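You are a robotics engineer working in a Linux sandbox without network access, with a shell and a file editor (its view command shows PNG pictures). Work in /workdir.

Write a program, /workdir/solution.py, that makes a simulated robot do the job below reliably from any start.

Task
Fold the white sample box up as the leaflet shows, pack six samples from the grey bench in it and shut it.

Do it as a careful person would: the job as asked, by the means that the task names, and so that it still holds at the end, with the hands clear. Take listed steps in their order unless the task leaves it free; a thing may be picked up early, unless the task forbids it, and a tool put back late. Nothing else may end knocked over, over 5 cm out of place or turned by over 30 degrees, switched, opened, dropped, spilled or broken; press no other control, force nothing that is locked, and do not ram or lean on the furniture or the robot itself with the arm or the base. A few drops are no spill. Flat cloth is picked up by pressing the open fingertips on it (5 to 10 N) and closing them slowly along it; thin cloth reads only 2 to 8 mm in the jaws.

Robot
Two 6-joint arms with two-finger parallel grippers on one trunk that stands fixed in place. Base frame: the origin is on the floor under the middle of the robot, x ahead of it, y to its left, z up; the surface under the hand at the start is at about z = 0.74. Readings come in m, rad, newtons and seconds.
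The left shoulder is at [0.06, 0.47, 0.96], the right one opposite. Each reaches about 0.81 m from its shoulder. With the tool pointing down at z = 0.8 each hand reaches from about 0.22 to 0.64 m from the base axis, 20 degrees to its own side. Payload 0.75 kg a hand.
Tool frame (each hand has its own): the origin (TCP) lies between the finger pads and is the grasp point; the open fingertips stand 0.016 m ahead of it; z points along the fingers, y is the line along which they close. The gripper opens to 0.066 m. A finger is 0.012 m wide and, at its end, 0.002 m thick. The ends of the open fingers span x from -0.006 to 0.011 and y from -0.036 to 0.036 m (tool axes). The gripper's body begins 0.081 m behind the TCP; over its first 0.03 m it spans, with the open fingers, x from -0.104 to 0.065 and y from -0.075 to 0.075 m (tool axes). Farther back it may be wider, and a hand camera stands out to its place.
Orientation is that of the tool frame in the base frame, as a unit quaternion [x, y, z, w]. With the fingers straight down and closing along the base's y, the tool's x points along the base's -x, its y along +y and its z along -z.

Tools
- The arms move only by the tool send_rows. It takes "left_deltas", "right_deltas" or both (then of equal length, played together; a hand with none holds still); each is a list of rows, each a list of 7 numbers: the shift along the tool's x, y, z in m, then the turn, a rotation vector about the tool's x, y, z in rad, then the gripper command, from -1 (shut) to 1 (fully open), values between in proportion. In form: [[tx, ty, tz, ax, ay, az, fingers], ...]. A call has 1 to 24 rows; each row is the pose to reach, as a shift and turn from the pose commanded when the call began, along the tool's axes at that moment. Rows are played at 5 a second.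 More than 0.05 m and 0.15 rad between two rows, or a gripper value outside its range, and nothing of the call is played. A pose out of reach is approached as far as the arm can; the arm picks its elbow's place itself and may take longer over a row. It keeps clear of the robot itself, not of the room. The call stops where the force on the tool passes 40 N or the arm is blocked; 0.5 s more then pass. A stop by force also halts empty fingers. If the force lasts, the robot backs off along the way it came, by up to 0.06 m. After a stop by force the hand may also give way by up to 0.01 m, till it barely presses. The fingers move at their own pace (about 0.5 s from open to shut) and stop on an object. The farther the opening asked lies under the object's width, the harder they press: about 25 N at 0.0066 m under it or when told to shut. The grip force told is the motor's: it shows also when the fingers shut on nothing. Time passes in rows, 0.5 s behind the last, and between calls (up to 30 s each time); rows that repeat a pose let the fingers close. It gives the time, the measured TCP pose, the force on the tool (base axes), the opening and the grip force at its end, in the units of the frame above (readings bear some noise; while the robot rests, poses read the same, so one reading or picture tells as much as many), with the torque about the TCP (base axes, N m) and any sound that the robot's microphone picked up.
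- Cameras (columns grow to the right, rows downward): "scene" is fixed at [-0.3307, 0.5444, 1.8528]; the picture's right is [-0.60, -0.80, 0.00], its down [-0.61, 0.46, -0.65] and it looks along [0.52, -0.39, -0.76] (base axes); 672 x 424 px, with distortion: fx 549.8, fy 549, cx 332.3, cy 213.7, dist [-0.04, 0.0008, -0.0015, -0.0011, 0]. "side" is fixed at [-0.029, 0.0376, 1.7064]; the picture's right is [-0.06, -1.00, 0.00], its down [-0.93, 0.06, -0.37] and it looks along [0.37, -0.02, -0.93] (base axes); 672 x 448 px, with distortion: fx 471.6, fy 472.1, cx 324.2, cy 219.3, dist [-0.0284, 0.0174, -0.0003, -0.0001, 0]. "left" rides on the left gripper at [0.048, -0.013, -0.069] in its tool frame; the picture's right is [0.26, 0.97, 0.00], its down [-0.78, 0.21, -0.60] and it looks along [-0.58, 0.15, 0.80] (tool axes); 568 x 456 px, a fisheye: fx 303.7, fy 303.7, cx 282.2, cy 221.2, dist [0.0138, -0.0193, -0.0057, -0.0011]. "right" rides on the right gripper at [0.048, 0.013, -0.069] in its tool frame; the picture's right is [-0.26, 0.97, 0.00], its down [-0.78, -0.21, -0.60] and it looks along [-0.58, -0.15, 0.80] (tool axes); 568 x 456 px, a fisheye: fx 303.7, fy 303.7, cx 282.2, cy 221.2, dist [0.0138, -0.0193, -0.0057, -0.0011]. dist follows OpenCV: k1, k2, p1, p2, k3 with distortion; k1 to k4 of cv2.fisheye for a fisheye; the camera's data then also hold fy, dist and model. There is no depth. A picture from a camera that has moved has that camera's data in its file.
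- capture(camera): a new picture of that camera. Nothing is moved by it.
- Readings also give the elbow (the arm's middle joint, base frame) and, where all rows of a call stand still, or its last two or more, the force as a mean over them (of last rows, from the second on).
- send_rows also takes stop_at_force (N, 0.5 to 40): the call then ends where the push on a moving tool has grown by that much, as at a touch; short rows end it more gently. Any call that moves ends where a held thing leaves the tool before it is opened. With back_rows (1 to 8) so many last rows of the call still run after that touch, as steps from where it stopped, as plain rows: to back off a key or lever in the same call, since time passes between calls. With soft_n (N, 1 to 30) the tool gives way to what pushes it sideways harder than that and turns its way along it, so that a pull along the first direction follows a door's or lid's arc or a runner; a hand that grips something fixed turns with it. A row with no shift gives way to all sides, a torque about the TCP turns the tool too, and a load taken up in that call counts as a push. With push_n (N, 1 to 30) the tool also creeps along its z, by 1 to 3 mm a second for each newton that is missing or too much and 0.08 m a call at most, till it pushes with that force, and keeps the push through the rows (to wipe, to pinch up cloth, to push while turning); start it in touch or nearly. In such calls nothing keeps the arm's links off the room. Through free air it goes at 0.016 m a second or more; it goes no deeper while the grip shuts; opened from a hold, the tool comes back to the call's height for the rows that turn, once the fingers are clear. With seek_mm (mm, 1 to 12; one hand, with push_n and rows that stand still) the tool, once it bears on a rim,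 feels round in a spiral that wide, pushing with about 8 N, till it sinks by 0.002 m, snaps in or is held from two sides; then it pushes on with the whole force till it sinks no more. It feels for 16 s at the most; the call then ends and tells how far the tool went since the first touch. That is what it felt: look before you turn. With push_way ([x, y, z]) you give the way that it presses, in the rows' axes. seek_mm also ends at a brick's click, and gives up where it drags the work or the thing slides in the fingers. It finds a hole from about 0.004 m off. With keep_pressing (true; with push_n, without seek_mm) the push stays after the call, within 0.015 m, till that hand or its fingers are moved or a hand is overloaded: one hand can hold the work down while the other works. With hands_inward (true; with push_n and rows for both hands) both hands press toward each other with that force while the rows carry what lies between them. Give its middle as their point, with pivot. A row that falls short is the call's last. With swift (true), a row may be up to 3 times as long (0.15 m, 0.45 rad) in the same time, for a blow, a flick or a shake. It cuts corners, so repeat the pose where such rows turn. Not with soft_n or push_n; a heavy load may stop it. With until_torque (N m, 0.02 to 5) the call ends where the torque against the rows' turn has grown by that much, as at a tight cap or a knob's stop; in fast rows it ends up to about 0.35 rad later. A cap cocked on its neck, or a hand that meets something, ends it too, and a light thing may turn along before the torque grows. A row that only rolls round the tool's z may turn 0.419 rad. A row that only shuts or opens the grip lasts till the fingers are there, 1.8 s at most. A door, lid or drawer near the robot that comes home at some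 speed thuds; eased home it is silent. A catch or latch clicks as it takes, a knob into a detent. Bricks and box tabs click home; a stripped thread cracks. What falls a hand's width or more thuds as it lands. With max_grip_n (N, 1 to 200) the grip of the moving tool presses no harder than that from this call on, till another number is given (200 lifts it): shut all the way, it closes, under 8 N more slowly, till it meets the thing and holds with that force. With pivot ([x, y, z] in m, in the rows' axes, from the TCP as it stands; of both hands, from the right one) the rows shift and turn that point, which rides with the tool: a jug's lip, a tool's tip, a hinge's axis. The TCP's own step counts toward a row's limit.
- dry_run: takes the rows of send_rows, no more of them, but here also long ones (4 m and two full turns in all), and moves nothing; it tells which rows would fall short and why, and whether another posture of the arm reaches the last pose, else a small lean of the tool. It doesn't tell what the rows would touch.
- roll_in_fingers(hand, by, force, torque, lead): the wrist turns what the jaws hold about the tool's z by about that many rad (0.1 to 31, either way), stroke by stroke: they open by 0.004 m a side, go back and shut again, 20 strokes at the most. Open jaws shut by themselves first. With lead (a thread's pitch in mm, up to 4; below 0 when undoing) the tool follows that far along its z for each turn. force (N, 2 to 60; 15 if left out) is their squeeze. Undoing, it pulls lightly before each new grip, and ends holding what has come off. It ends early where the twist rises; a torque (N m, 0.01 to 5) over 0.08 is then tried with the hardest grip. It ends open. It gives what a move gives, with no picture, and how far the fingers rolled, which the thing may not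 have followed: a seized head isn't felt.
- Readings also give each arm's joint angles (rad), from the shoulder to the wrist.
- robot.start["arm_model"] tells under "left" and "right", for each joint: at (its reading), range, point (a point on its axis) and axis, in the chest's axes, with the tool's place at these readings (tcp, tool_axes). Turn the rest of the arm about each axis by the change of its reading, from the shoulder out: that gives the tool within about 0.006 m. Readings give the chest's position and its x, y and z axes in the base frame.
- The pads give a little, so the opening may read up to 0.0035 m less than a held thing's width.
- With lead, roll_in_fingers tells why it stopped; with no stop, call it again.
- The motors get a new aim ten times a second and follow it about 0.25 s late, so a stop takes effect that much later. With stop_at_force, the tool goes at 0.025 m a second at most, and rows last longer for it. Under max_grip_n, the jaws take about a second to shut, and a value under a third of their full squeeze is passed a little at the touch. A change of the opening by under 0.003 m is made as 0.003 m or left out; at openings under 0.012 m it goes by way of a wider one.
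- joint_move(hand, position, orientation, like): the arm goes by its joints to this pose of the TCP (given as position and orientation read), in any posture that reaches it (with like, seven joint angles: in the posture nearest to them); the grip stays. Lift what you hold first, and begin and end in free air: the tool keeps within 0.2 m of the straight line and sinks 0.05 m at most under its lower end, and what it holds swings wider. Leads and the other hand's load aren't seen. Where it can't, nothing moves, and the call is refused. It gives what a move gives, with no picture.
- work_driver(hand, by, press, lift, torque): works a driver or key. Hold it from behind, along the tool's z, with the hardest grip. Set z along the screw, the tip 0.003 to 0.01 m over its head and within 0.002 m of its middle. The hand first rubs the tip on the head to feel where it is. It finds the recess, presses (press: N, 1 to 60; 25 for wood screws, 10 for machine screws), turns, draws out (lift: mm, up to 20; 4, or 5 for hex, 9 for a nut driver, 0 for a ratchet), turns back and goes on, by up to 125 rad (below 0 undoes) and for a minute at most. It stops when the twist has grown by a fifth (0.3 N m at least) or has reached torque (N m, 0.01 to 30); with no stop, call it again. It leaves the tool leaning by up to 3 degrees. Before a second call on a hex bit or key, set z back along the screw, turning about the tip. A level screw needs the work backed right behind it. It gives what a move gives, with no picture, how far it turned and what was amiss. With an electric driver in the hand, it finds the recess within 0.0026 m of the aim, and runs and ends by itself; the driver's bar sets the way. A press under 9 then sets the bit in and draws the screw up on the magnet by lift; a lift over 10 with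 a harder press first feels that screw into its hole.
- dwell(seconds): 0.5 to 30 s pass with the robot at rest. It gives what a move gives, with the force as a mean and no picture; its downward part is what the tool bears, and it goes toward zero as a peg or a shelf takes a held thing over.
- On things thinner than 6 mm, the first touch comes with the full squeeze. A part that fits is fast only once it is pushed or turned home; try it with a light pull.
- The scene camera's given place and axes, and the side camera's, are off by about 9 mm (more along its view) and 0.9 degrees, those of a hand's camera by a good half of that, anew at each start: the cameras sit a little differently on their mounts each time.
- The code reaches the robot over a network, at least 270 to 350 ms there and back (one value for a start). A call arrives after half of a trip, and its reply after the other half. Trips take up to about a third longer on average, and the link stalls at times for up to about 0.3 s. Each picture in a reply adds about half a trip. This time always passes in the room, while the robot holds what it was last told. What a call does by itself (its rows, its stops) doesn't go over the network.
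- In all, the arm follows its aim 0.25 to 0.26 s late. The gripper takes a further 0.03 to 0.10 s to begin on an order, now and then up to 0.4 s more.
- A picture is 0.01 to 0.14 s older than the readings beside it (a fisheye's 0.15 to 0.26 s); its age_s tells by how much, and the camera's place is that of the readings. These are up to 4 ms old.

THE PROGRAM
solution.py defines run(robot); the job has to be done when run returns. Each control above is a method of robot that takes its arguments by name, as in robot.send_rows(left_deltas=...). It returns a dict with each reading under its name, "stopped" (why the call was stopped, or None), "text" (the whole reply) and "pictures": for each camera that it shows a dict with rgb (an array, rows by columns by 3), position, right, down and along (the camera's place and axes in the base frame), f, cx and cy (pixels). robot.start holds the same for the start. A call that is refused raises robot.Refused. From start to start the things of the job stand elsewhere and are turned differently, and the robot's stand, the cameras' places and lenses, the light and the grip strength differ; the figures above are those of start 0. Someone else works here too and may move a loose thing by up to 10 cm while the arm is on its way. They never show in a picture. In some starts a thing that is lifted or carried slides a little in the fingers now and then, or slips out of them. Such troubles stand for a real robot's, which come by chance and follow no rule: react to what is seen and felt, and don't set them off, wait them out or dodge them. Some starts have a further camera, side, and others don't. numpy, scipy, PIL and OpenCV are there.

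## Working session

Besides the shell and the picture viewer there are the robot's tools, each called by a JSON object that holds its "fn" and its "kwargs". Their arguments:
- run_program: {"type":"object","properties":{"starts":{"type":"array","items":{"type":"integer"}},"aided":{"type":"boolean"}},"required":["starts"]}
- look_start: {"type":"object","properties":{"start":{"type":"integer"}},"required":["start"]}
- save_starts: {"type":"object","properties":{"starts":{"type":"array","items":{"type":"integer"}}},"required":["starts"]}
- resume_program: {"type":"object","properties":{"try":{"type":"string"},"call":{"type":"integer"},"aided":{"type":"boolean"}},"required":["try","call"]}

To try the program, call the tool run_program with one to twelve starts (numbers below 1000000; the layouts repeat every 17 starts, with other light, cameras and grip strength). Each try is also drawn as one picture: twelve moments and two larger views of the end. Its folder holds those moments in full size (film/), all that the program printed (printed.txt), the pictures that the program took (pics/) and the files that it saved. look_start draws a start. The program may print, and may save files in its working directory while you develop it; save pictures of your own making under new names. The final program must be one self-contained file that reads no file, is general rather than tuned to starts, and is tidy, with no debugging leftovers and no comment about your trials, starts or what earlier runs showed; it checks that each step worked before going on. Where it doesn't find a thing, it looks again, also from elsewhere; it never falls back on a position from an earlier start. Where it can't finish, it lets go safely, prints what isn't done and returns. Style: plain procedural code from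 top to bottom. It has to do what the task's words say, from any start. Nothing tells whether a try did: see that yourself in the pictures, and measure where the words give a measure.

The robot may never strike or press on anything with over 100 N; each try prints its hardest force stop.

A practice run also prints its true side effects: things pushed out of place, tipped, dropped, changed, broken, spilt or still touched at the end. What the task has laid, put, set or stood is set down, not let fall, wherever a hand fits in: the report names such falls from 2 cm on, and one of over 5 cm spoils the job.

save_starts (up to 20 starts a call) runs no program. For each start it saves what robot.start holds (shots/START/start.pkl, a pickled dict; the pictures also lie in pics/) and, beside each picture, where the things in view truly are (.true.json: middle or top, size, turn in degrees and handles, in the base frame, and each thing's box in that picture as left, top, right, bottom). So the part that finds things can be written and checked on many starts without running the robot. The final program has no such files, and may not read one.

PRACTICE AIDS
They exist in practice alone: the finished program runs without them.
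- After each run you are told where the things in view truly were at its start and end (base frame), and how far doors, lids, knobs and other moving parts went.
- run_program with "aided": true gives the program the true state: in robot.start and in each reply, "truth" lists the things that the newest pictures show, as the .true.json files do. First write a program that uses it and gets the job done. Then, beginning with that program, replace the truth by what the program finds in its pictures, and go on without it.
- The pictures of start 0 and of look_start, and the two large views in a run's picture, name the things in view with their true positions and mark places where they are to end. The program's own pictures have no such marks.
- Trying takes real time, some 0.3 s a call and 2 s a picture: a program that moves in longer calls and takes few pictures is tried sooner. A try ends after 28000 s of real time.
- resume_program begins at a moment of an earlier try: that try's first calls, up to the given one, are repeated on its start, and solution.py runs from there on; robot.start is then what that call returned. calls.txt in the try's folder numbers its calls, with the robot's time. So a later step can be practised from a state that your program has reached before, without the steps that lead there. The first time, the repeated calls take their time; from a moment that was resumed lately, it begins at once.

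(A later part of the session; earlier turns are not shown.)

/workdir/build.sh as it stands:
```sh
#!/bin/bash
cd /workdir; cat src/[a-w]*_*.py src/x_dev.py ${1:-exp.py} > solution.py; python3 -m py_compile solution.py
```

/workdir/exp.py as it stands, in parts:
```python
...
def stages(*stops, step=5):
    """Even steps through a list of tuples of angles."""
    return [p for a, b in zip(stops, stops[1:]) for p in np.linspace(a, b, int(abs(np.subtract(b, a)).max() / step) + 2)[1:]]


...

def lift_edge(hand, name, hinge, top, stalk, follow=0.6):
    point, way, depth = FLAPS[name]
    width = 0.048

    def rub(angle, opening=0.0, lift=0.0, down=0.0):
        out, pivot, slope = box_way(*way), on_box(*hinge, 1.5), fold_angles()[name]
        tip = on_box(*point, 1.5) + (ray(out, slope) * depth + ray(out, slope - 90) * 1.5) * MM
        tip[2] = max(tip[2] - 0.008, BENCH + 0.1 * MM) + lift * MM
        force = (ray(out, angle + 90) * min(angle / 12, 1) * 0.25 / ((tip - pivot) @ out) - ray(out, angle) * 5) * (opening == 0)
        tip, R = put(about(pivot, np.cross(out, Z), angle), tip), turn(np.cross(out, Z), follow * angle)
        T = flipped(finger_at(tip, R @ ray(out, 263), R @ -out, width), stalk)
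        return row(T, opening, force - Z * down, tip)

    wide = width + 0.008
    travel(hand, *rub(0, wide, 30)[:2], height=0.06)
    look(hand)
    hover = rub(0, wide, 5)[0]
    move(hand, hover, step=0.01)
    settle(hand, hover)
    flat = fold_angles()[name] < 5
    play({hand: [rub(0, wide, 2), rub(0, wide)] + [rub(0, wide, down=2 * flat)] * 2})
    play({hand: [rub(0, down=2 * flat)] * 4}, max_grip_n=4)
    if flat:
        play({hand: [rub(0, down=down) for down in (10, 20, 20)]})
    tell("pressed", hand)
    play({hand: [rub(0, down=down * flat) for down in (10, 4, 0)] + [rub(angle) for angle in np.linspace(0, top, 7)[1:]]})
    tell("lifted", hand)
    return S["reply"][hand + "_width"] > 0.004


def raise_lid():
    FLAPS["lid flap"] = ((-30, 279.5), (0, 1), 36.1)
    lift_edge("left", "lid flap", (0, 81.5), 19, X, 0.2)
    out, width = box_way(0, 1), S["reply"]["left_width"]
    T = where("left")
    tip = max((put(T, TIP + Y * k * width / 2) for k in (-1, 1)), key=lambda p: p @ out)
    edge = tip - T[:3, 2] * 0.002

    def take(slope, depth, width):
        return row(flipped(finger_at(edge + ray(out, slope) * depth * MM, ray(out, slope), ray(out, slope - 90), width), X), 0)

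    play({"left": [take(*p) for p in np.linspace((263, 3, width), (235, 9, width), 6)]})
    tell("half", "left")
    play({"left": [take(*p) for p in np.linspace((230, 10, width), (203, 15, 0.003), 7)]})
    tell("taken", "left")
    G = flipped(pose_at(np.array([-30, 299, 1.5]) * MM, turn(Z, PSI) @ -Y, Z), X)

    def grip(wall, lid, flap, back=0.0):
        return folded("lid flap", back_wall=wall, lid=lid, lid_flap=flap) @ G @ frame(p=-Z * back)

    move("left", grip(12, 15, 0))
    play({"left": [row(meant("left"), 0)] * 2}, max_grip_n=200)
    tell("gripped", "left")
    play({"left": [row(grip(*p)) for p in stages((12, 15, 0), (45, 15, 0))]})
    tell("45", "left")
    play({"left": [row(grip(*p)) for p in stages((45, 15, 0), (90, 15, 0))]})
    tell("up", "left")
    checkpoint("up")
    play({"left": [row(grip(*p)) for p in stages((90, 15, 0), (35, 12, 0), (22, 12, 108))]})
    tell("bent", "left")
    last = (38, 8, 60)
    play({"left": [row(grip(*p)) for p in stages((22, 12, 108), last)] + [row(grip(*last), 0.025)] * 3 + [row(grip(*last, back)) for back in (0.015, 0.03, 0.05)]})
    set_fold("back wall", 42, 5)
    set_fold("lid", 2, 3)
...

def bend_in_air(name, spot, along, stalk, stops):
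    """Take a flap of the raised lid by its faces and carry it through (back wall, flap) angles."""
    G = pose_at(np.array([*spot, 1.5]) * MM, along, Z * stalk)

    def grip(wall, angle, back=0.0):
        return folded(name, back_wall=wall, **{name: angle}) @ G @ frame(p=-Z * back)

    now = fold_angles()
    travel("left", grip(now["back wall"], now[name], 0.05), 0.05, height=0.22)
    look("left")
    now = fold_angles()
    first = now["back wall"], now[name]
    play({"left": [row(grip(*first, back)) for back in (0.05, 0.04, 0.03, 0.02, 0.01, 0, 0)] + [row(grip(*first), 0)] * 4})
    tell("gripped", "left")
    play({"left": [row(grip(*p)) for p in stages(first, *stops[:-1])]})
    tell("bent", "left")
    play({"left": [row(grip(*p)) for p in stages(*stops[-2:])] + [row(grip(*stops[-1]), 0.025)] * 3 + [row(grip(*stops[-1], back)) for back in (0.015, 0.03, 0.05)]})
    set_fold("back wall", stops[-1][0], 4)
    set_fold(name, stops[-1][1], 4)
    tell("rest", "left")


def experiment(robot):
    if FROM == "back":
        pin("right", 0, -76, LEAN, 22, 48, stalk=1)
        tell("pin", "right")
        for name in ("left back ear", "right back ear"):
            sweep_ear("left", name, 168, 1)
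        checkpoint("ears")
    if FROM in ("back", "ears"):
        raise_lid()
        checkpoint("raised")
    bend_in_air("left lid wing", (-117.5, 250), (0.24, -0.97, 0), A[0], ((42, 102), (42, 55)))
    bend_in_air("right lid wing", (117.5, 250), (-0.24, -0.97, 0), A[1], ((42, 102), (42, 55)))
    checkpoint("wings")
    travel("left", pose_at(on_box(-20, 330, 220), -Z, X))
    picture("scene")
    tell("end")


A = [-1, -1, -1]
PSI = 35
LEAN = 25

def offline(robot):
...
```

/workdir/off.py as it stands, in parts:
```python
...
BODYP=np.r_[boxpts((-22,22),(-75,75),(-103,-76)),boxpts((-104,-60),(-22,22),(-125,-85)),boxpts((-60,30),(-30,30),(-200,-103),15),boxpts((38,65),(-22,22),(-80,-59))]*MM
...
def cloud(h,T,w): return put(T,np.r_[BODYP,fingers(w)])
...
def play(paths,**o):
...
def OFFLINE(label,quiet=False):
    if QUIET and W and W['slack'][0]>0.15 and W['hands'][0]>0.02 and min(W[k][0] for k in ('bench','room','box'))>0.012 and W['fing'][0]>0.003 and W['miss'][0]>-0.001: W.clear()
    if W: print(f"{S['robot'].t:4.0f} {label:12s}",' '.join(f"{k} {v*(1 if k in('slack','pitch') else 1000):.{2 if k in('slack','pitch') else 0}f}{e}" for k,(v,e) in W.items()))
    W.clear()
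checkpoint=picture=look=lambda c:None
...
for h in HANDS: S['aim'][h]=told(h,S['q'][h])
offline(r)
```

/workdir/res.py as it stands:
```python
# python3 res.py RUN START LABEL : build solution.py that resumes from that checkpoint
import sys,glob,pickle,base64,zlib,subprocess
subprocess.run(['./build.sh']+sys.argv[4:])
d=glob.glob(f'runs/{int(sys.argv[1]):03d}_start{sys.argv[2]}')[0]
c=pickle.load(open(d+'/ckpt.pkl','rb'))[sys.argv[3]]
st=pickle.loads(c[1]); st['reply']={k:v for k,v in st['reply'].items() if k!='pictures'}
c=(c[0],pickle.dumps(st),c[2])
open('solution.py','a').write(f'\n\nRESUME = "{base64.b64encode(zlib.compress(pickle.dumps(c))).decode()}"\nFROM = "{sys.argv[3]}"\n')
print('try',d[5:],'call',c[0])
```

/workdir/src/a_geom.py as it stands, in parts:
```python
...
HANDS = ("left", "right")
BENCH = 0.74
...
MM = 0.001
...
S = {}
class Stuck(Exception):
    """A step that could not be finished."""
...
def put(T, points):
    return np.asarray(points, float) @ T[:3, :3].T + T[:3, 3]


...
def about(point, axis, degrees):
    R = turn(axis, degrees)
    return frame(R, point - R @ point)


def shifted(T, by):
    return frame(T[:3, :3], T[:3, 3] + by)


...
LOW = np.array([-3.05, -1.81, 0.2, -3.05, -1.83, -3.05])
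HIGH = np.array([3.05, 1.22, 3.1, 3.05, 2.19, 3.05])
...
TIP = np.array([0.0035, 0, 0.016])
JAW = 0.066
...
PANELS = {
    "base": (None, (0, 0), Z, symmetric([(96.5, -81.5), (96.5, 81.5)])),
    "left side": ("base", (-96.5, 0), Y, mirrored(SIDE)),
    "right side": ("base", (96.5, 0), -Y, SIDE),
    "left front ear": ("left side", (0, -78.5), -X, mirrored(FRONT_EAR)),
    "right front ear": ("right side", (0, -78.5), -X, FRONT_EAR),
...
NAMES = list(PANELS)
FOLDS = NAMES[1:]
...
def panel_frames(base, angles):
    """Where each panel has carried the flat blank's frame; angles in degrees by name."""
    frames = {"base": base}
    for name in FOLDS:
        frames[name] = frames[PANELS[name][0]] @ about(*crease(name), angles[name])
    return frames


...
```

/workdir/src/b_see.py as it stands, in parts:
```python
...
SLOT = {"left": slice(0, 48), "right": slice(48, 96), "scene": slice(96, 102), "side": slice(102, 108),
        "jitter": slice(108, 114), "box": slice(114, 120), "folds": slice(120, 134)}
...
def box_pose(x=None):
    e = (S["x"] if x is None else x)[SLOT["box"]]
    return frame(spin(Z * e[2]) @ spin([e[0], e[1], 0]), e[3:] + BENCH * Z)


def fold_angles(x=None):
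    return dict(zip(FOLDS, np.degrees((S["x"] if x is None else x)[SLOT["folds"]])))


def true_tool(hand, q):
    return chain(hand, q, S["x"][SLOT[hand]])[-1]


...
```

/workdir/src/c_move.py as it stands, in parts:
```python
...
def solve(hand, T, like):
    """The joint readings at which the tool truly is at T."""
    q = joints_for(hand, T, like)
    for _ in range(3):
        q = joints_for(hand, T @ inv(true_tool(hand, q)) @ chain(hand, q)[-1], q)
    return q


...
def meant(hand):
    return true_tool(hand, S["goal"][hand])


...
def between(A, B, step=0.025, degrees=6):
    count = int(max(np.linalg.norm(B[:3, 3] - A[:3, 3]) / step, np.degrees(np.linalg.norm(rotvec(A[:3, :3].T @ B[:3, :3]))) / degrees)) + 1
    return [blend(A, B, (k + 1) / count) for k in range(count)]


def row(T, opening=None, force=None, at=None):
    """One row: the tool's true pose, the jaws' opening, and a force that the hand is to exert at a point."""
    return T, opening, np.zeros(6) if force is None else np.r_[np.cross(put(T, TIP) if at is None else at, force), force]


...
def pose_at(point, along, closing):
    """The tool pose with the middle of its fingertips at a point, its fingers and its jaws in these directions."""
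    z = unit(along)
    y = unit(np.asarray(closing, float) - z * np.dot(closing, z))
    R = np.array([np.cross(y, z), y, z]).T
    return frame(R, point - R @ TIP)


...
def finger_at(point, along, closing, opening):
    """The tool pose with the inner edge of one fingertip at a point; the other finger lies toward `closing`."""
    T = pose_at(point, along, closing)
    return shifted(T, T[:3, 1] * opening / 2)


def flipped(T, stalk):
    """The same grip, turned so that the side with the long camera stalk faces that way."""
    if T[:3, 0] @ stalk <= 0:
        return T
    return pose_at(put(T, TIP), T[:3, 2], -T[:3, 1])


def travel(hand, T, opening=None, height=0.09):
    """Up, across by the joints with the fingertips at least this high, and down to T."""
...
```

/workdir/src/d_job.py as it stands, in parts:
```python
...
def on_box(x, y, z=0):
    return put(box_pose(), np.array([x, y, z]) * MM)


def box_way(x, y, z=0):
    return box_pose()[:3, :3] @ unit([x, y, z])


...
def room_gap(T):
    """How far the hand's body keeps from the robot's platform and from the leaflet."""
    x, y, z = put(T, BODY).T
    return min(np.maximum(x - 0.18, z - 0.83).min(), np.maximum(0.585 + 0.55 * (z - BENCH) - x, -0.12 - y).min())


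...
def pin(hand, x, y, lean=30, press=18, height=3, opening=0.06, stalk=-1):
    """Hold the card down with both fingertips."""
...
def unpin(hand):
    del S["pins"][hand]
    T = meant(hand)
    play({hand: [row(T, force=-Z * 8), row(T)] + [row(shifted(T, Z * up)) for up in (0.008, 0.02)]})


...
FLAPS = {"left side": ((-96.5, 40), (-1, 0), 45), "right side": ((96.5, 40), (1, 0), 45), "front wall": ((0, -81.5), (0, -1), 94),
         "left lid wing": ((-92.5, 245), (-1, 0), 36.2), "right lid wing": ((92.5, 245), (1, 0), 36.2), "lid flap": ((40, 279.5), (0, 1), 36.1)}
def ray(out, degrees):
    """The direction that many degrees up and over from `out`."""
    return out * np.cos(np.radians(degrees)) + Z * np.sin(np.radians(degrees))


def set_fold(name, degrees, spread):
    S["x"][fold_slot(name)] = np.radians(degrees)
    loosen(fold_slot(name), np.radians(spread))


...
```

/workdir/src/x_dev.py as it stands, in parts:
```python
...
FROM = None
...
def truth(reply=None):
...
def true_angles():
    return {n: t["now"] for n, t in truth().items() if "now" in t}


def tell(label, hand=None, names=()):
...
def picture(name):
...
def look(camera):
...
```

```bash
cd /workdir && python3 - <<'E'
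s=open('exp.py').read()
a=s.index('def raise_lid'); b=s.index('def bend_in_air')
s=s[:a]+'''def raise_lid():
    FLAPS["lid flap"] = ((-30, 279.5), (0, 1), 36.1)
    lift_edge("left", "lid flap", (0, 81.5), 19, X, 0.2)
    out, width = box_way(0, 1), min(S["reply"]["left_width"], 0.05)

    def fork(chord, slope, depth, width, opening):
        edge = on_box(-30, 81.5, 1.5) + ray(out, chord) * np.interp(chord, [19, 110], [233, 229]) * MM + ray(out, chord - 90) * 1.5 * MM
        tip = edge + ray(out, 180 + max(slope, chord)) * depth * MM
        return row(flipped(finger_at(tip, ray(out, 180 + slope), ray(out, 90 + slope), width), X), opening)

    play({"left": [fork(*p, width, 0) for p in stages((19, 85, 4), (21, 55, 12))]})
    tell("half", "left")
    play({"left": [fork(*p, w, w) for p, w in zip(np.linspace((22, 52, 15), (30, 42, 45), 6), np.linspace(width, JAW, 6))]}, max_grip_n=200)
    tell("under", "left")
    play({"left": [fork(*p, JAW, JAW) for p in stages((30, 42, 45), (60, 45, 55))]})
    tell("60", "left")
    play({"left": [fork(*p, JAW, JAW) for p in stages((60, 45, 55), (TOP, 58, 60))]})
    tell("up", "left")
    checkpoint("up")
    play({"left": [fork(*p, JAW, JAW) for p in stages((TOP, 58, 60), (60, 50, 45), (48, 48, 20), (48, 48, -30))]})
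    set_fold("back wall", 42, 5)
    set_fold("lid", 2, 3)
    tell("rest", "left")


'''+s[b:]
s=s.replace('''    bend_in_air("left lid wing"''','''    bend_in_air("lid flap", (-30, 301), (0, -1, 0), A[2], ((24, 112), (42, 60)))
    checkpoint("tuck")
    bend_in_air("left lid wing"''')
s=s.replace('PSI = 35','TOP = 105').replace('PSI','TOP')
open('exp.py','w').write(s)
E
python3 off.py exp.py v -1 -1 -1 0.41 105 25
```

```text
   4 travel       slack 0.44l5 pitch 1.34l miss -0l bench 315l room 235l hands 139 box 320l fing 266l
   7 travel       slack 0.63r5 pitch 1.34r miss -0r bench 315r room 235r hands 405 box 324r fing 269r
  11 travel       slack 0.72r2 pitch 0.70r miss -0r bench 116r room 138r hands 392 box 106r fing 45r
  13 ..           slack 0.64r2 pitch 0.66r miss -0r bench 96r room 155r hands 402 box 86r fing 28r
  18 travel       slack 0.79l2 pitch 0.69l miss -0l bench 105l room 131l hands 281 box 104l fing 54l
  31 pressed      slack 0.69l2 pitch 0.61l miss -0l bench 75l room 138l hands 281 box 74l fing 25l
  37 lifted       slack 0.70l2 pitch 0.61l miss -0l bench 75l room 139l hands 263 box 74l fing 27l
  41 half         slack 0.88l2 pitch 0.69l miss -0l bench 119l room 139l hands 274 box 135l fing 99l
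  45 under        slack 0.88l2 pitch 0.74l miss -0l bench 115l room 139l hands 261 box 119l fing 86l
  50 60           slack 0.91l2 pitch 0.76l miss -0l bench 131l room 139l hands 190 box 131l fing 107l
  56 up           slack 0.61l2 pitch 0.76l miss -0l bench 197l room 139l hands 64 box 183l fing 139l
  70 rest         slack 0.66l2 pitch 0.79l miss -0l bench 198l room 139l hands 77 box 190l fing 142l
  74 travel       slack 1.02l3 pitch 0.95l miss -0l bench 198l room 139l hands 283 box 110l fing 57l
  80 gripped      slack 1.01l2 pitch 0.85l miss -0l bench 163l room 139l hands 280 box 60l fing 12l
  91 bent         slack 0.32l5 pitch 0.82l miss -0l bench 107l room 139l hands 138 box 34l fing 1l
 100 rest         slack 0.36l5 pitch 1.46l miss -0l bench 119l room 139l hands 150 box 40l fing 3l
 109 travel       slack 0.53l5 pitch 0.41l miss -0l bench 156l room 66l hands 216 box 110l fing 55l
 115 gripped      slack 0.55l3 pitch 0.40l miss -0l bench 122l room 56l hands 258 box 63l fing 12l
 125 bent         slack 0.64l3 pitch 0.29l miss -0l bench 127l room 51l hands 244 box 40l fing 1l
 133 rest         slack 0.82l3 pitch 0.40l miss -0l bench 161l room 76l hands 244 box 42l fing 1l
 142 travel       slack 0.38l2 pitch 0.57l miss -0l bench 155l room 19l hands 250 box 90l fing 47l
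 148 gripped      slack 0.35l2 pitch 1.35l miss -0l bench 121l room 12l hands 258 box 41l fing 12l
 158 bent         slack 0.35l2 pitch 0.90l miss -0l bench 126l room 16l hands 242 box 36l fing 3l
 167 rest         slack 0.47l2 pitch 0.94l miss -0l bench 159l room 82l hands 242 box 36l fing 3l
 172 travel       slack 0.53l2 pitch 1.32l miss -0l bench 200l room 98l hands 278 box 83l fing 34l
```

```bash
cd /workdir && python3 - <<'E'
s=open('exp.py').read()
s=s.replace('''    if FROM in ("back", "ears"):
''','''    if FROM in ("back", "ears"):
        unpin("right")
        pin("right", 0, -76, LEAN, 22, 48, stalk=1)
''')
s=s.replace('''    now = fold_angles()
    travel("left", grip(''','''    picture("scene")
    now = fold_angles()
    travel("left", grip(''')
open('exp.py','w').write(s)
E
python3 res.py 55 7 ears
```

```text
try 055_start7 call 246
```

{"fn": "resume_program", "kwargs": {"try": "055_start7", "call": 246, "aided": true}}

```text
start 7: the program ran to its end; ended at 663 s after 40 calls; force stops 0; side effects: sample box roll is still touched; picture: runs/056_start7/film.png
truly, at the start (base frame, m): white sample box middle [0.389, 0.145, 0.741], turned 8.0 degrees; sample middle [0.488, -0.149, 0.749], turned -88.0 degrees; white sample box inside top [0.389, 0.146, 0.743], turned 8.0 degrees; sample middle [0.519, -0.224, 0.749], turned -82.0 degrees; sample middle [0.422, -0.239, 0.749], turned -78.0 degrees; sample middle [0.321, -0.248, 0.749], turned -67.0 degrees; sample middle [0.405, -0.112, 0.749], turned -96.0 degrees; sample middle [0.318, -0.102, 0.749], turned -119.0 degrees; white sample box front wall middle [0.403, 0.041, 0.741], turned to -0.0 degrees (shut 90.0, open 0.0); white sample box left front ear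 middle [0.285, 0.023, 0.741], turned to -0.0 degrees (shut 90.0, open 0.0); white sample box wall top middle [0.406, 0.016, 0.741], turned to -0.0 degrees (shut 90.0, open 0.0); white sample box inner wall middle [0.41, -0.01, 0.741], turned to 0.0 degrees (shut 90.0, open 0.0); white sample box left side middle [0.271, 0.129, 0.741], turned to 0.0 degrees (shut 90.0, open 0.0); white sample box right front ear middle [0.521, 0.054, 0.741], turned to -0.0 degrees (shut 90.0, open 0.0); white sample box back wall middle [0.375, 0.248, 0.741], turned to -0.0 degrees (shut 90.0, open 0.0); white sample box right side middle [0.507, 0.16, 0.741], turned to 0.0 degrees (shut 90.0, open 0.0)
truly, at the end (base frame, m): white sample box middle [0.413, -0.047, 0.754], turned 4.0 degrees; sample middle [0.591, -0.37, 0.749], turned -179.0 degrees; white sample box inside top [0.413, -0.046, 0.756], turned 4.0 degrees; sample middle [0.511, -0.37, 0.749], turned 179.0 degrees; sample middle [0.43, -0.371, 0.749], turned -177.0 degrees; sample middle [0.349, -0.372, 0.749], turned -178.0 degrees; sample middle [0.59, -0.294, 0.749], turned 179.0 degrees; sample middle [0.509, -0.294, 0.749], turned -179.0 degrees; white sample box wall top middle [0.418, -0.132, 0.786], turned to 90.8 degrees (shut 90.0, open 0.0); white sample box front wall middle [0.418, -0.131, 0.764], turned to 89.3 degrees (shut 90.0, open 0.0); white sample box inner wall middle [0.418, -0.124, 0.765], turned to 88.3 degrees (shut 90.0, open 0.0); white sample box left front ear middle [0.35, -0.132, 0.764], turned to 89.6 degrees (shut 90.0, open 0.0); white sample box lid flap middle [0.397, 0.204, 0.9], turned to -1.4 degrees (shut 90.0, open 0.0); white sample box left side middle [0.317, -0.057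, 0.777], turned to 90.2 degrees (shut 90.0, open 0.0); white sample box right side middle [0.51, -0.045, 0.777], turned to 89.4 degrees (shut 90.0, open 0.0); white sample box left back ear middle [0.337, 0.023, 0.789], turned to 88.5 degrees (shut 90.0, open 0.0)
truly, parts that move: white sample box front wall turns from 90 (shut) to 0 (open) degrees: -0 at the start, -0 to 90.6 on the way, 89.3 at the end; white sample box left front ear turns from 90 (shut) to 0 (open) degrees: -0 at the start, -0 to 89.6 on the way, 89.6 at the end; white sample box wall top turns from 90 (shut) to 0 (open) degrees: -0 at the start, -0 to 90.8 on the way, 90.8 at the end; white sample box inner wall turns from 90 (shut) to 0 (open) degrees: 0 at the start, 0 to 93.8 on the way, 88.3 at the end; white sample box left side turns from 90 (shut) to 0 (open) degrees: 0 at the start, 0 to 90.3 on the way, 90.2 at the end; white sample box right front ear turns from 90 (shut) to 0 (open) degrees: -0 at the start, -0 to 89.6 on the way, 89.6 at the end; white sample box back wall turns from 90 (shut) to 0 (open) degrees: -0 at the start, -1.1 to -0 on the way, -1.1 at the end; white sample box right side turns from 90 (shut) to 0 (open) degrees: 0 at the start, 0 to 89.4 on the way, 89.4 at the end
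587s pressed: box 415,-50,3 t2 ls=90 fw=89 bw=3 lfe?=90 lbe?=88 wt=91 iw=88 rs=89 rbe?=88 rfe?=90 |l -31,292,2 lag -1.4,0.6,-1.1 w42.3 g3 F2,5,22
590s lifted: box 415,-50,3 t1 bw=13 l=11 lf=2 |l -31,280,77 lag -0.9,0.7,-1.0 w41.4 g3 F-2,8,-4
592s half: box 415,-51,3 t2 bw=16 |l -29,277,85 lag 1.3,1.8,-0.2 w17.9 g0 F0,0,3
594s under: box 415,-51,3 t6 bw=26 |l -28,231,109 lag 1.6,2.8,-2.3 w66.0 g0 F-7,4,3
596s 60: box 415,-52,3 t11 bw=55 l=13 |l -28,152,174 lag 2.1,4.5,-2.7 w66.0 g0 F-7,7,-0
599s up: box 416,-51,3 t10 bw=99 l=8 lf=-2 |l -27,14,183 lag 3.4,2.6,0.1 w66.0 g0 F-8,12,-1
ckpt up 264
606s rest: box 416,-50,3 t9 bw=56 l=0 |l -32,234,215 lag -1.7,0.5,-1.8 w66.0 g0 F3,-1,-5
ckpt raised 266
613s gripped: box 416,-50,3 t9 bw=54 |l -29,204,183 lag 1.0,1.1,-1.5 w0.0 g23 F2,1,3
618s bent: box 416,-50,3 t9 bw=37 l=-3 |l -30,249,98 lag -0.0,1.7,1.1 w0.0 g23 F-7,11,1
623s rest: box 416,-50,3 t9 bw=42 |l -29,216,204 lag 0.5,2.1,0.4 w25.1 g0 F0,1,-5
ckpt tuck 272
632s gripped: box 416,-49,3 t8 bw=46 l=4 |l -117,206,114 lag 0.2,-1.1,0.8 w2.1 g33 F-2,3,3
637s bent: box 414,-48,3 t8 bw=44 llw=100 |l -88,193,131 lag -0.5,-1.8,1.9 w1.8 g33 F-5,1,1
642s rest: box 414,-48,3 t8 bw=45 l=-0 llw=50 |l -115,228,164 lag -1.6,-1.1,-0.3 w25.1 g0 F4,-5,-3
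651s gripped: box 414,-48,3 t8 bw=47 l=5 |l 117,200,119 lag -1.0,-0.6,-1.8 w2.3 g33 F1,-1,2
656s bent: box 414,-47,4 t8 l=4 rlw=101 |l 88,190,133 lag 0.7,-1.9,1.7 w1.8 g33 F10,-7,-3
660s rest: box 413,-47,4 t9 rlw=51 |l 113,224,167 lag -1.0,-0.6,-1.0 w24.8 g0 F-0,-0,-5
ckpt wings 284
663s end: box 413,-47,4 t9 
ckpt end 286
```

```bash
cd /workdir
sed -i 's/        pin("right", 0, -76, LEAN, 22, 48, stalk=1)/        pin("right", 0, -28, LEAN, 20, stalk=1)/; s/^    pin("right", 0, -76, LEAN, 22, 48, stalk=1)/    pin("right", 0, -28, LEAN, 20, stalk=1)/; s/^LEAN = 25/LEAN = 20/; s/^TOP = 105/TOP = 100/' exp.py && python3 off.py exp.py v -1 -1 -1 0.41 100 20 | cut -c1-120 | sed -n '3,18p'; python3 res.py 55 7 ears
```

```text
  11 travel       slack 0.54r2 pitch 0.69r miss -0r bench 83r room 145r hands 341 box 56r fing 15r
  15 ..           slack 0.46r2 pitch 0.65r miss -0r bench 63r room 145r hands 367 box 36r fing 2r
  18 travel       slack 0.54r2 pitch 0.69r miss -0r bench 83r room 155r hands 341 box 56r fing 15r
  20 ..           slack 0.46r2 pitch 0.65r miss -0r bench 63r room 145r hands 369 box 36r fing 2r
  26 travel       slack 0.79l2 pitch 0.69l miss -0l bench 105l room 131l hands 228 box 104l fing 54l
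  39 pressed      slack 0.69l2 pitch 0.61l miss -0l bench 75l room 138l hands 225 box 74l fing 25l
  44 lifted       slack 0.70l2 pitch 0.61l miss -0l bench 75l room 139l hands 220 box 74l fing 27l
  49 half         slack 0.88l2 pitch 0.69l miss -0l bench 119l room 139l hands 231 box 135l fing 99l
  53 under        slack 0.88l2 pitch 0.74l miss -0l bench 115l room 139l hands 210 box 119l fing 86l
  57 60           slack 0.91l2 pitch 0.76l miss -0l bench 131l room 139l hands 159 box 131l fing 107l
  63 up           slack 0.65l2 pitch 0.76l miss -0l bench 197l room 139l hands 69 box 190l fing 141l
  77 rest         slack 0.70l2 pitch 0.79l miss -0l bench 198l room 139l hands 83 box 196l fing 145l
  81 travel       slack 1.02l3 pitch 0.95l miss -0l bench 198l room 139l hands 253 box 110l fing 57l
  87 gripped      slack 1.01l2 pitch 0.85l miss -0l bench 163l room 139l hands 237 box 60l fing 12l
  98 bent         slack 0.32l5 pitch 0.82l miss -0l bench 107l room 139l hands 106 box 34l fing 1l
 106 rest         slack 0.36l5 pitch 1.46l miss -0l bench 119l room 139l hands 110 box 40l fing 3l
try 055_start7 call 246
```

{"fn": "resume_program", "kwargs": {"try": "055_start7", "call": 246, "aided": true}}

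```text
start 7: the program crashed; ended at 629 s after 28 calls; force stops 1, the hardest at 100 N; side effects: sample box is still touched; picture: runs/057_start7/film.png
truly, at the start (base frame, m): white sample box middle [0.389, 0.145, 0.741], turned 8.0 degrees; sample middle [0.488, -0.149, 0.749], turned -88.0 degrees; white sample box inside top [0.389, 0.146, 0.743], turned 8.0 degrees; sample middle [0.519, -0.224, 0.749], turned -82.0 degrees; sample middle [0.422, -0.239, 0.749], turned -78.0 degrees; sample middle [0.321, -0.248, 0.749], turned -67.0 degrees; sample middle [0.405, -0.112, 0.749], turned -96.0 degrees; sample middle [0.318, -0.102, 0.749], turned -119.0 degrees; white sample box front wall middle [0.403, 0.041, 0.741], turned to -0.0 degrees (shut 90.0, open 0.0); white sample box left front ear middle [0.285, 0.023, 0.741], turned to -0.0 degrees (shut 90.0, open 0.0); white sample box wall top middle [0.406, 0.016, 0.741], turned to -0.0 degrees (shut 90.0, open 0.0); white sample box inner wall middle [0.41, -0.01, 0.741], turned to 0.0 degrees (shut 90.0, open 0.0); white sample box left side middle [0.271, 0.129, 0.741], turned to 0.0 degrees (shut 90.0, open 0.0); white sample box right front ear middle [0.521, 0.054, 0.741], turned to -0.0 degrees (shut 90.0, open 0.0); white sample box back wall middle [0.375, 0.248, 0.741], turned to -0.0 degrees (shut 90.0, open 0.0); white sample box right side middle [0.507, 0.16, 0.741], turned to 0.0 degrees (shut 90.0, open 0.0)
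truly, at the end (base frame, m): white sample box middle [0.415, -0.051, 0.741], turned 3.0 degrees; sample middle [0.591, -0.37, 0.749], turned -179.0 degrees; white sample box inside top [0.415, -0.049, 0.743], turned 3.0 degrees; sample middle [0.511, -0.37, 0.749], turned 179.0 degrees; sample middle [0.43, -0.371, 0.749], turned -177.0 degrees; sample middle [0.349, -0.372, 0.749], turned -178.0 degrees; sample middle [0.59, -0.294, 0.749], turned 179.0 degrees; sample middle [0.509, -0.294, 0.749], turned -179.0 degrees; white sample box inner wall middle [0.418, -0.126, 0.764], turned to 88.4 degrees (shut 90.0, open 0.0); white sample box front wall middle [0.419, -0.133, 0.764], turned to 89.4 degrees (shut 90.0, open 0.0); white sample box wall top middle [0.419, -0.13, 0.786], turned to 90.7 degrees (shut 90.0, open 0.0); white sample box left side middle [0.319, -0.056, 0.764], turned to 90.2 degrees (shut 90.0, open 0.0); white sample box right side middle [0.512, -0.047, 0.764], turned to 89.2 degrees (shut 90.0, open 0.0); white sample box left lid wing middle [0.296, 0.15, 0.742], turned to 0.0 degrees (shut 90.0, open 0.0); white sample box left back ear middle [0.34, 0.025, 0.764], turned to 88.3 degrees (shut 90.0, open 0.0); white sample box right back ear middle [0.483, 0.031, 0.764], turned to 87.7 degrees (shut 90.0, open 0.0)
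truly, parts that move: white sample box front wall turns from 90 (shut) to 0 (open) degrees: -0 at the start, -0 to 89.4 on the way, 89.4 at the end; white sample box left front ear turns from 90 (shut) to 0 (open) degrees: -0 at the start, -0 to 89.6 on the way, 89.6 at the end; white sample box wall top turns from 90 (shut) to 0 (open) degrees: -0 at the start, -0 to 90.7 on the way, 90.7 at the end; white sample box inner wall turns from 90 (shut) to 0 (open) degrees: 0 at the start, 0 to 88.4 on the way, 88.4 at the end; white sample box left side turns from 90 (shut) to 0 (open) degrees: 0 at the start, 0 to 90.2 on the way, 90.2 at the end; white sample box right front ear turns from 90 (shut) to 0 (open) degrees: -0 at the start, -0 to 89.6 on the way, 89.6 at the end; white sample box back wall turns from 90 (shut) to 0 (open) degrees: -0 at the start, -0 to -0 on the way, 0 at the end; white sample box right side turns from 90 (shut) to 0 (open) degrees: 0 at the start, 0 to 89.2 on the way, 89.2 at the end
585s pressed: box 415,-50,3 ls=90 fw=89 lfe?=90 lbe?=88 wt=91 iw=88 rs=89 rbe?=88 rfe=90 |l -29,295,2 lag 0.7,3.2,-1.1 w38.2 g3 F2,7,24
588s lifted: box 415,-50,3 bw=9 l=12 |l -29,281,77 lag 0.7,1.7,-1.2 w38.2 g3 F-1,9,-4
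590s half: box 415,-51,3 lf=2 |l -28,288,83 lag 2.3,10.8,-2.1 w29.7 g3 F-1,8,6
592s under: box 415,-51,3 bw=0 l=0 |l -30,229,111 lag -0.3,1.0,-0.4 w65.5 g0 F-6,3,3
594s 60: box 415,-51,3  |l -30,150,176 lag 0.3,2.0,-0.2 w65.5 g0 F-8,6,-0
597s up: box 415,-51,3  |l -30,28,187 lag 0.2,2.0,1.0 w65.5 g0 F-8,10,-0
ckpt up 262
604s rest: box 415,-51,3  |l -32,233,215 lag -2.3,-0.5,-1.7 w65.5 g0 F3,-3,-3
ckpt raised 264
   look left err 0,-0,-0.2 bw30/0
611s gripped: box 415,-51,3  |l -30,272,110 lag 0.4,0.6,-1.0 w0.0 g25 F-5,1,2
616s bent: box 415,-51,3  |l -31,249,96 lag -0.9,1.1,-0.0 w0.0 g26 F-6,11,2
621s rest: box 415,-51,3  |l -29,215,202 lag 0.8,0.3,-0.7 w25.1 g0 F0,-1,-5
ckpt tuck 270
   look left err 0,-0,-0.4 lf62/1
   ## stopped in row 6 (left hand): the force on the tool passed its limit at 100 N (the readings are from after the stop); the commanded pose is now the measured one
628s STOP: box 415,-51,3  |l -131,284,61 lag -13.3,34.1,59.5 w49.9 g0 F-2,3,1 |r -2,-28,5 lag -1.3,-3.0,0.1 w60.3 g0 F-2,-4,4
ckpt end 274
Traceback (most recent call last):
  File "solution.py", line 1237, in run
    experiment(robot)
    ~~~~~~~~~~^^^^^^^
  File "solution.py", line 1378, in experiment
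    bend_in_air("left lid wing", (-117.5, 250), (0.24, -0.97, 0), A[0], ((42, 102), (42, 55)))
    ~~~~~~~~~~~^^^^^^^^^^^^^^^^^^^^^^^^^^^^^^^^^^^^^^^^^^^^^^^^^^^^^^^^^^^^^^^^^^^^^^^^^^^^^^^
  File "solution.py", line 1354, in bend_in_air
    play({"left": [row(grip(*first, back)) for back in (0.05, 0.04, 0.03, 0.02, 0.01, 0, 0)] + [row(grip(*first), 0)] * 4})
    ~~~~^^^^^^^^^^^^^^^^^^^^^^^^^^^^^^^^^^^^^^^^^^^^^^^^^^^^^^^^^^^^^^^^^^^^^^^^^^^^^^^^^^^^^^^^^^^^^^^^^^^^^^^^^^^^^^^^^^^
  File "solution.py", line 616, in play
    reply = note(S["robot"].send_rows(**rows, **options))
  File "solution.py", line 1147, in note
    raise RuntimeError("stop")
RuntimeError: stop
```

```bash
cd /workdir
python3 - <<'E'
s=open('exp.py').read()
a=s.index('def lift_edge'); b=s.index('def bend_in_air')
s=s[:a]+'''def hold(hand, T, opening, force):
    play({hand: [row(T, opening, force)] * 2})
    S["pins"][hand] = S["aim"][hand], 2 * opening / JAW - 1


def front_grip():
    return flipped(pose_at(on_box(0, -77.5, 20), -Z, box_way(0, 1)), X)


def grip_front():
    travel("right", shifted(front_grip(), Z * 0.05), 0.04)
    look("right")
    T = front_grip()
    play({"right": [row(P) for P in between(meant("right"), T, 0.01)] + [row(T)] + [row(T, 0)] * 4})
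    hold("right", T, 0, -Z * 8)
    tell("held", "right")


def raise_lid():
    out = box_way(0, 1)

    def fork(chord, slope, depth):
        edge = on_box(-30, 81.5, 1.5) + ray(out, chord) * 0.232
        tip = edge + ray(out, 180 + max(slope, chord)) * depth * MM
        return row(flipped(finger_at(tip, ray(out, 180 + slope), ray(out, 90 + slope), JAW), X), JAW)

    travel("left", *fork(12, 28, -25)[:2])
    T = meant("right")
    tipped = [row(about(on_box(0, -83), box_way(1, 0), angle) @ T, 0, -Z * 8) for angle in np.linspace(0, 17, 8)]
    play({"right": tipped})
    hold("right", *tipped[-1][:2], -Z * 8)
    tell("tipped", "right")
    print([t["centre"] for n, t in truth().items() if n == "lid flap"])
    play({"left": [fork(12, 28, depth) for depth in np.linspace(-25, 45, 7)]})
    tell("in", "left")
    play({"right": tipped[::-1]})
    hold("right", T, 0, -Z * 8)
    tell("down", "right")
    play({"left": [fork(*p) for p in stages((12, 28, 45), (30, 38, 50), (60, 45, 55))]})
    tell("60", "left")
    play({"left": [fork(*p) for p in stages((60, 45, 55), (TOP, 58, 60))]})
    tell("up", HANDS)
    checkpoint("up")
    play({"left": [fork(*p) for p in stages((TOP, 58, 60), (60, 50, 45), (45, 45, 20), (45, 45, -30), step=8)]})
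    set_fold("back wall", 42, 5)
    set_fold("lid", 2, 3)
    tell("rest", "left")
    if not OFFLINE and true_angles()["back wall"] < 30:
        raise Stuck("lid")


'''+s[b:]
s=s.replace('''        pin("right", 0, -28, LEAN, 20, stalk=1)
        raise_lid()''','''        grip_front()
        raise_lid()''')
s=s.replace('''
    pin("right", 0, -28, LEAN, 20, stalk=1)
''','''
    pin("right", 0, -76, 0, 20, 48, stalk=1)
''')
open('exp.py','w').write(s)
E
python3 off.py exp.py v -1 -1 -1 0.41 100 20 | cut -c1-120 | sed -n '5,24p'; python3 res.py 55 7 ears
```

```text
  18 travel       slack 0.59r2 pitch 1.08r miss -0r bench 145r room 152r hands 337 box 99r fing 53r
  23 held         slack 0.49r2 pitch 0.96r miss -0r bench 95r room 134r hands 350 box 49r fing 1r
  30 travel       slack 0.75l2 pitch 1.11l miss -0l bench 68l room 114l hands 293 box 130l fing 75l
  34 tipped       slack 0.49r2 pitch 0.68r miss -0r bench 86r room 128r hands 307 box 49r fing 0r
[]
  39 in           slack 0.63l2 pitch 1.03l miss -0l bench 35l room 139l hands 283 box 63l fing 29l
  43 down         slack 0.49r2 pitch 0.68r miss -0r bench 86r room 128r hands 245 box 49r fing 0r
  49 60           slack 0.70l2 pitch 0.77l miss -0l bench 54l room 139l hands 147 box 72l fing 46l
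  54 up           slack 0.65l2 pitch 0.77l miss -0l bench 198l room 139l hands 43 box 192l fing 143l
  63 rest         slack 0.72l2 pitch 0.80l miss -0l bench 187l room 139l hands 64 box 186l fing 149l
  66 travel       slack 1.02l3 pitch 0.97l miss -0l bench 198l room 139l hands 252 box 110l fing 61l
  72 gripped      slack 1.01l2 pitch 0.85l miss -0l bench 163l room 139l hands 232 box 60l fing 12l
  83 bent         slack 0.32l5 pitch 0.82l miss -0l bench 107l room 139l hands 107 box 34l fing 1l
  92 rest         slack 0.36l5 pitch 1.46l miss -0l bench 119l room 139l hands 108 box 40l fing 3l
 101 travel       slack 0.53l5 pitch 0.41l miss -0l bench 156l room 66l hands 169 box 110l fing 55l
 107 gripped      slack 0.55l3 pitch 0.40l miss -0l bench 122l room 56l hands 214 box 63l fing 12l
 117 bent         slack 0.64l3 pitch 0.29l miss -0l bench 127l room 51l hands 198 box 40l fing 1l
 126 rest         slack 0.82l3 pitch 0.40l miss -0l bench 161l room 76l hands 198 box 42l fing 1l
 134 travel       slack 0.38l2 pitch 0.57l miss -0l bench 155l room 19l hands 211 box 90l fing 47l
 140 gripped      slack 0.35l2 pitch 1.35l miss -0l bench 121l room 12l hands 211 box 41l fing 12l
try 055_start7 call 246
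```

{"fn": "resume_program", "kwargs": {"try": "055_start7", "call": 246, "aided": true}}

```text
start 7: the program ran to its end; ended at 659 s after 34 calls; force stops 0; side effects: sample box front is still touched; sample box inner is still touched; picture: runs/058_start7/film.png
truly, at the start (base frame, m): white sample box middle [0.389, 0.145, 0.741], turned 8.0 degrees; sample middle [0.488, -0.149, 0.749], turned -88.0 degrees; white sample box inside top [0.389, 0.146, 0.743], turned 8.0 degrees; sample middle [0.519, -0.224, 0.749], turned -82.0 degrees; sample middle [0.422, -0.239, 0.749], turned -78.0 degrees; sample middle [0.321, -0.248, 0.749], turned -67.0 degrees; sample middle [0.405, -0.112, 0.749], turned -96.0 degrees; sample middle [0.318, -0.102, 0.749], turned -119.0 degrees; white sample box front wall middle [0.403, 0.041, 0.741], turned to -0.0 degrees (shut 90.0, open 0.0); white sample box left front ear middle [0.285, 0.023, 0.741], turned to -0.0 degrees (shut 90.0, open 0.0); white sample box wall top middle [0.406, 0.016, 0.741], turned to -0.0 degrees (shut 90.0, open 0.0); white sample box inner wall middle [0.41, -0.01, 0.741], turned to 0.0 degrees (shut 90.0, open 0.0); white sample box left side middle [0.271, 0.129, 0.741], turned to 0.0 degrees (shut 90.0, open 0.0); white sample box right front ear middle [0.521, 0.054, 0.741], turned to -0.0 degrees (shut 90.0, open 0.0); white sample box back wall middle [0.375, 0.248, 0.741], turned to -0.0 degrees (shut 90.0, open 0.0); white sample box right side middle [0.507, 0.16, 0.741], turned to 0.0 degrees (shut 90.0, open 0.0)
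truly, at the end (base frame, m): white sample box middle [0.419, -0.05, 0.741], turned 3.0 degrees; sample middle [0.591, -0.37, 0.749], turned -179.0 degrees; white sample box inside top [0.419, -0.048, 0.743], turned 3.0 degrees; sample middle [0.511, -0.37, 0.749], turned 179.0 degrees; sample middle [0.43, -0.371, 0.749], turned -177.0 degrees; sample middle [0.349, -0.372, 0.749], turned -178.0 degrees; sample middle [0.59, -0.294, 0.749], turned 179.0 degrees; sample middle [0.509, -0.294, 0.749], turned -179.0 degrees; white sample box inner wall middle [0.423, -0.125, 0.764], turned to 89.8 degrees (shut 90.0, open 0.0); white sample box front wall middle [0.424, -0.131, 0.764], turned to 89.8 degrees (shut 90.0, open 0.0); white sample box wall top middle [0.424, -0.128, 0.786], turned to 90.9 degrees (shut 90.0, open 0.0); white sample box right front ear middle [0.492, -0.124, 0.764], turned to 89.6 degrees (shut 90.0, open 0.0); white sample box right side middle [0.516, -0.044, 0.764], turned to 89.3 degrees (shut 90.0, open 0.0); white sample box left side middle [0.323, -0.055, 0.764], turned to 90.2 degrees (shut 90.0, open 0.0); white sample box lid flap middle [0.404, 0.212, 0.847], turned to 55.8 degrees (shut 90.0, open 0.0); white sample box right back ear middle [0.486, 0.033, 0.764], turned to 87.7 degrees (shut 90.0, open 0.0)
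truly, parts that move: white sample box front wall turns from 90 (shut) to 0 (open) degrees: -0 at the start, -0 to 90.4 on the way, 89.8 at the end; white sample box left front ear turns from 90 (shut) to 0 (open) degrees: -0 at the start, -0 to 89.6 on the way, 89.6 at the end; white sample box wall top turns from 90 (shut) to 0 (open) degrees: -0 at the start, -0 to 90.9 on the way, 90.9 at the end; white sample box inner wall turns from 90 (shut) to 0 (open) degrees: 0 at the start, 0 to 89.8 on the way, 89.8 at the end; white sample box left side turns from 90 (shut) to 0 (open) degrees: 0 at the start, 0 to 90.2 on the way, 90.2 at the end; white sample box right front ear turns from 90 (shut) to 0 (open) degrees: -0 at the start, -0 to 89.8 on the way, 89.6 at the end; white sample box back wall turns from 90 (shut) to 0 (open) degrees: -0 at the start, -0 to -0 on the way, -0 at the end; white sample box right side turns from 90 (shut) to 0 (open) degrees: 0 at the start, 0 to 89.3 on the way, 89.3 at the end
577s held: box 415,-47,3 ls?=90 fw=90 lfe?=90 lbe=88 wt=91 iw=90 rs=89 rbe=88 rfe=90 |r -1,-77,20 lag -1.5,0.9,-0.2 w8.5 g33 F5,5,13
585s tipped: box 415,-51,3 t16 bw=41 |r -2,-84,20 lag -2.2,-0.5,-0.7 w8.5 g33 F5,5,4
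[[0.399, 0.236, 0.842]]
587s in: box 415,-51,3 t16  |l -32,254,57 lag -1.6,0.7,-1.0 w66.0 g0 F-5,2,4
591s down: box 415,-50,3 bw=6 l=6 |r -1,-80,20 lag -0.7,-2.4,-0.0 w8.5 g33 F-8,-8,10
594s 60: box 415,-50,3 t1 bw=50 l=13 |l -29,149,177 lag 1.3,2.5,-1.0 w66.0 g0 F-7,7,1
597s up: box 416,-50,3 bw=90 l=12 |l -29,26,189 lag 1.1,2.2,0.1 w66.0 g0 F-8,11,-2 |r -0,-80,20 lag -0.3,-2.3,-0.1 w8.5 g34 F-6,-6,12
ckpt up 259
601s rest: box 416,-50,3 bw=34 l=-0 |l -31,243,209 lag -0.5,-0.5,-0.9 w66.0 g0 F7,-4,-2
ckpt raised 260
608s gripped: box 416,-49,3 bw=35 |l -29,264,126 lag 1.1,1.0,0.4 w1.8 g33 F-7,2,3
613s bent: box 416,-49,3 bw=24 lf=110 |l -30,247,98 lag 0.4,0.3,0.1 w1.8 g33 F-6,9,2
618s rest: box 416,-49,3 bw=35 lf=56 |l -29,214,203 lag 0.5,1.1,-1.5 w24.8 g0 F0,-0,-6
ckpt tuck 266
628s gripped: box 416,-49,3 llw=2 |l -117,220,98 lag 0.4,0.8,0.1 w1.8 g33 F-4,6,8
633s bent: box 423,-51,1 t3 bw=58 l=-26 llw=77 lf=48 |l -76,198,135 lag 11.1,7.4,2.9 w6.9 g33 F-9,12,5
637s rest: box 420,-51,3 llw=39 lf=56 |l -115,222,168 lag -1.3,-1.4,-0.9 w24.8 g0 F5,-5,-2
   look left err -0,-0,-0.2 bw31/58 l-0/-26
646s gripped: box 420,-51,3  |l 118,227,88 lag 0.6,0.4,0.7 w1.8 g33 F1,1,4
651s bent: box 419,-49,4 t2 bw=47 l=-15 rlw=74 lf=54 |l 92,210,126 lag 5.1,18.5,-5.5 w7.6 g33 F13,2,1
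656s rest: box 419,-50,3 rlw=39 lf=56 |l 114,224,167 lag -0.1,0.4,-1.2 w25.1 g0 F-1,-0,-5
ckpt wings 278
658s end: box 419,-50,3 
ckpt end 280
```

```bash
cd /workdir
cat > tmp/cl.py <<'E'
import glob,pickle,sys,itertools
from scipy.spatial import cKDTree
src=open('/workdir/off.py').read()
sys.argv=['x','exp.py']
exec(src[:src.index('offline(r)')])
from matplotlib.path import Path
def surf(name):
    c=np.array(PANELS[name][3]); g=np.stack(np.meshgrid(np.arange(c[:,0].min(),c[:,0].max()+1,3),np.arange(c[:,1].min(),c[:,1].max()+1,3)),-1).reshape(-1,2)
    g=g[Path(c).contains_points(g,radius=1)|Path(c).contains_points(g,radius=-1)]
    return np.c_[g,np.full(len(g),1.5)]*MM
SURF={n:surf(n) for n in NAMES}
def fingers(w):
    P=[]
    for z in np.linspace(16,-76,24):
        d=16-z; hx=min(28,5+d*0.34); t=min(28,1.5+d*0.45)
        P+=[(3.5*(d<30)+sx*hx,s*(w*500+y),z) for s in(-1,1) for sx in(-1,-.5,0,.5,1) for y in (d*0.087,t)]
    return np.array(P)*MM
def boxtree(**ch):
    fr=panel_frames(box_pose(),dict(fold_angles(),**{k.replace('_',' '):v for k,v in ch.items()}))
    return cKDTree(np.concatenate([put(fr[n],SURF[n]) for n in NAMES]))
def check(h,T,w,tree,other=None):
    q=solve(h,T,None); j=np.minimum(q-LOW,HIGH-q); F=fingers(w)
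    r=dict(slack=j.min()-20*np.linalg.norm(true_tool(h,q)[:3,3]-T[:3,3]),j=j.argmin()+1,pitch=q[4],body=tree.query(put(T,BODYP))[0].min()*1000,fing=tree.query(put(T,F[F[:,2]<-0.003]))[0].min()*1000,room=room_gap(T)*1000,bench=(put(T,BODYP)[:,2].min()-BENCH)*1000)
    if other is not None: r['hands']=cKDTree(other).query(cloud(h,T,w))[0].min()*1000
    return r
def show(r): return ' '.join(f"{k} {v:.2f}" if k in('slack','pitch') else f"{k} {v:.0f}" for k,v in r.items())
def place(x,y,yaw):
    S['x'][SLOT['box']]=[0,0,np.radians(yaw),x,y,0]
for n in FOLDS: set_fold(n,90,1)
for n,a in (('back wall',35),('lid',0),('left lid wing',50),('right lid wing',50),('lid flap',56)): set_fold(n,a,1)
E
python3 -c "import matplotlib; print(matplotlib.__version__)"
```

```text
Traceback (most recent call last):
  File "<string>", line 1, in <module>
    import matplotlib; print(matplotlib.__version__)
    ^^^^^^^^^^^^^^^^^
ModuleNotFoundError: No module named 'matplotlib'
```

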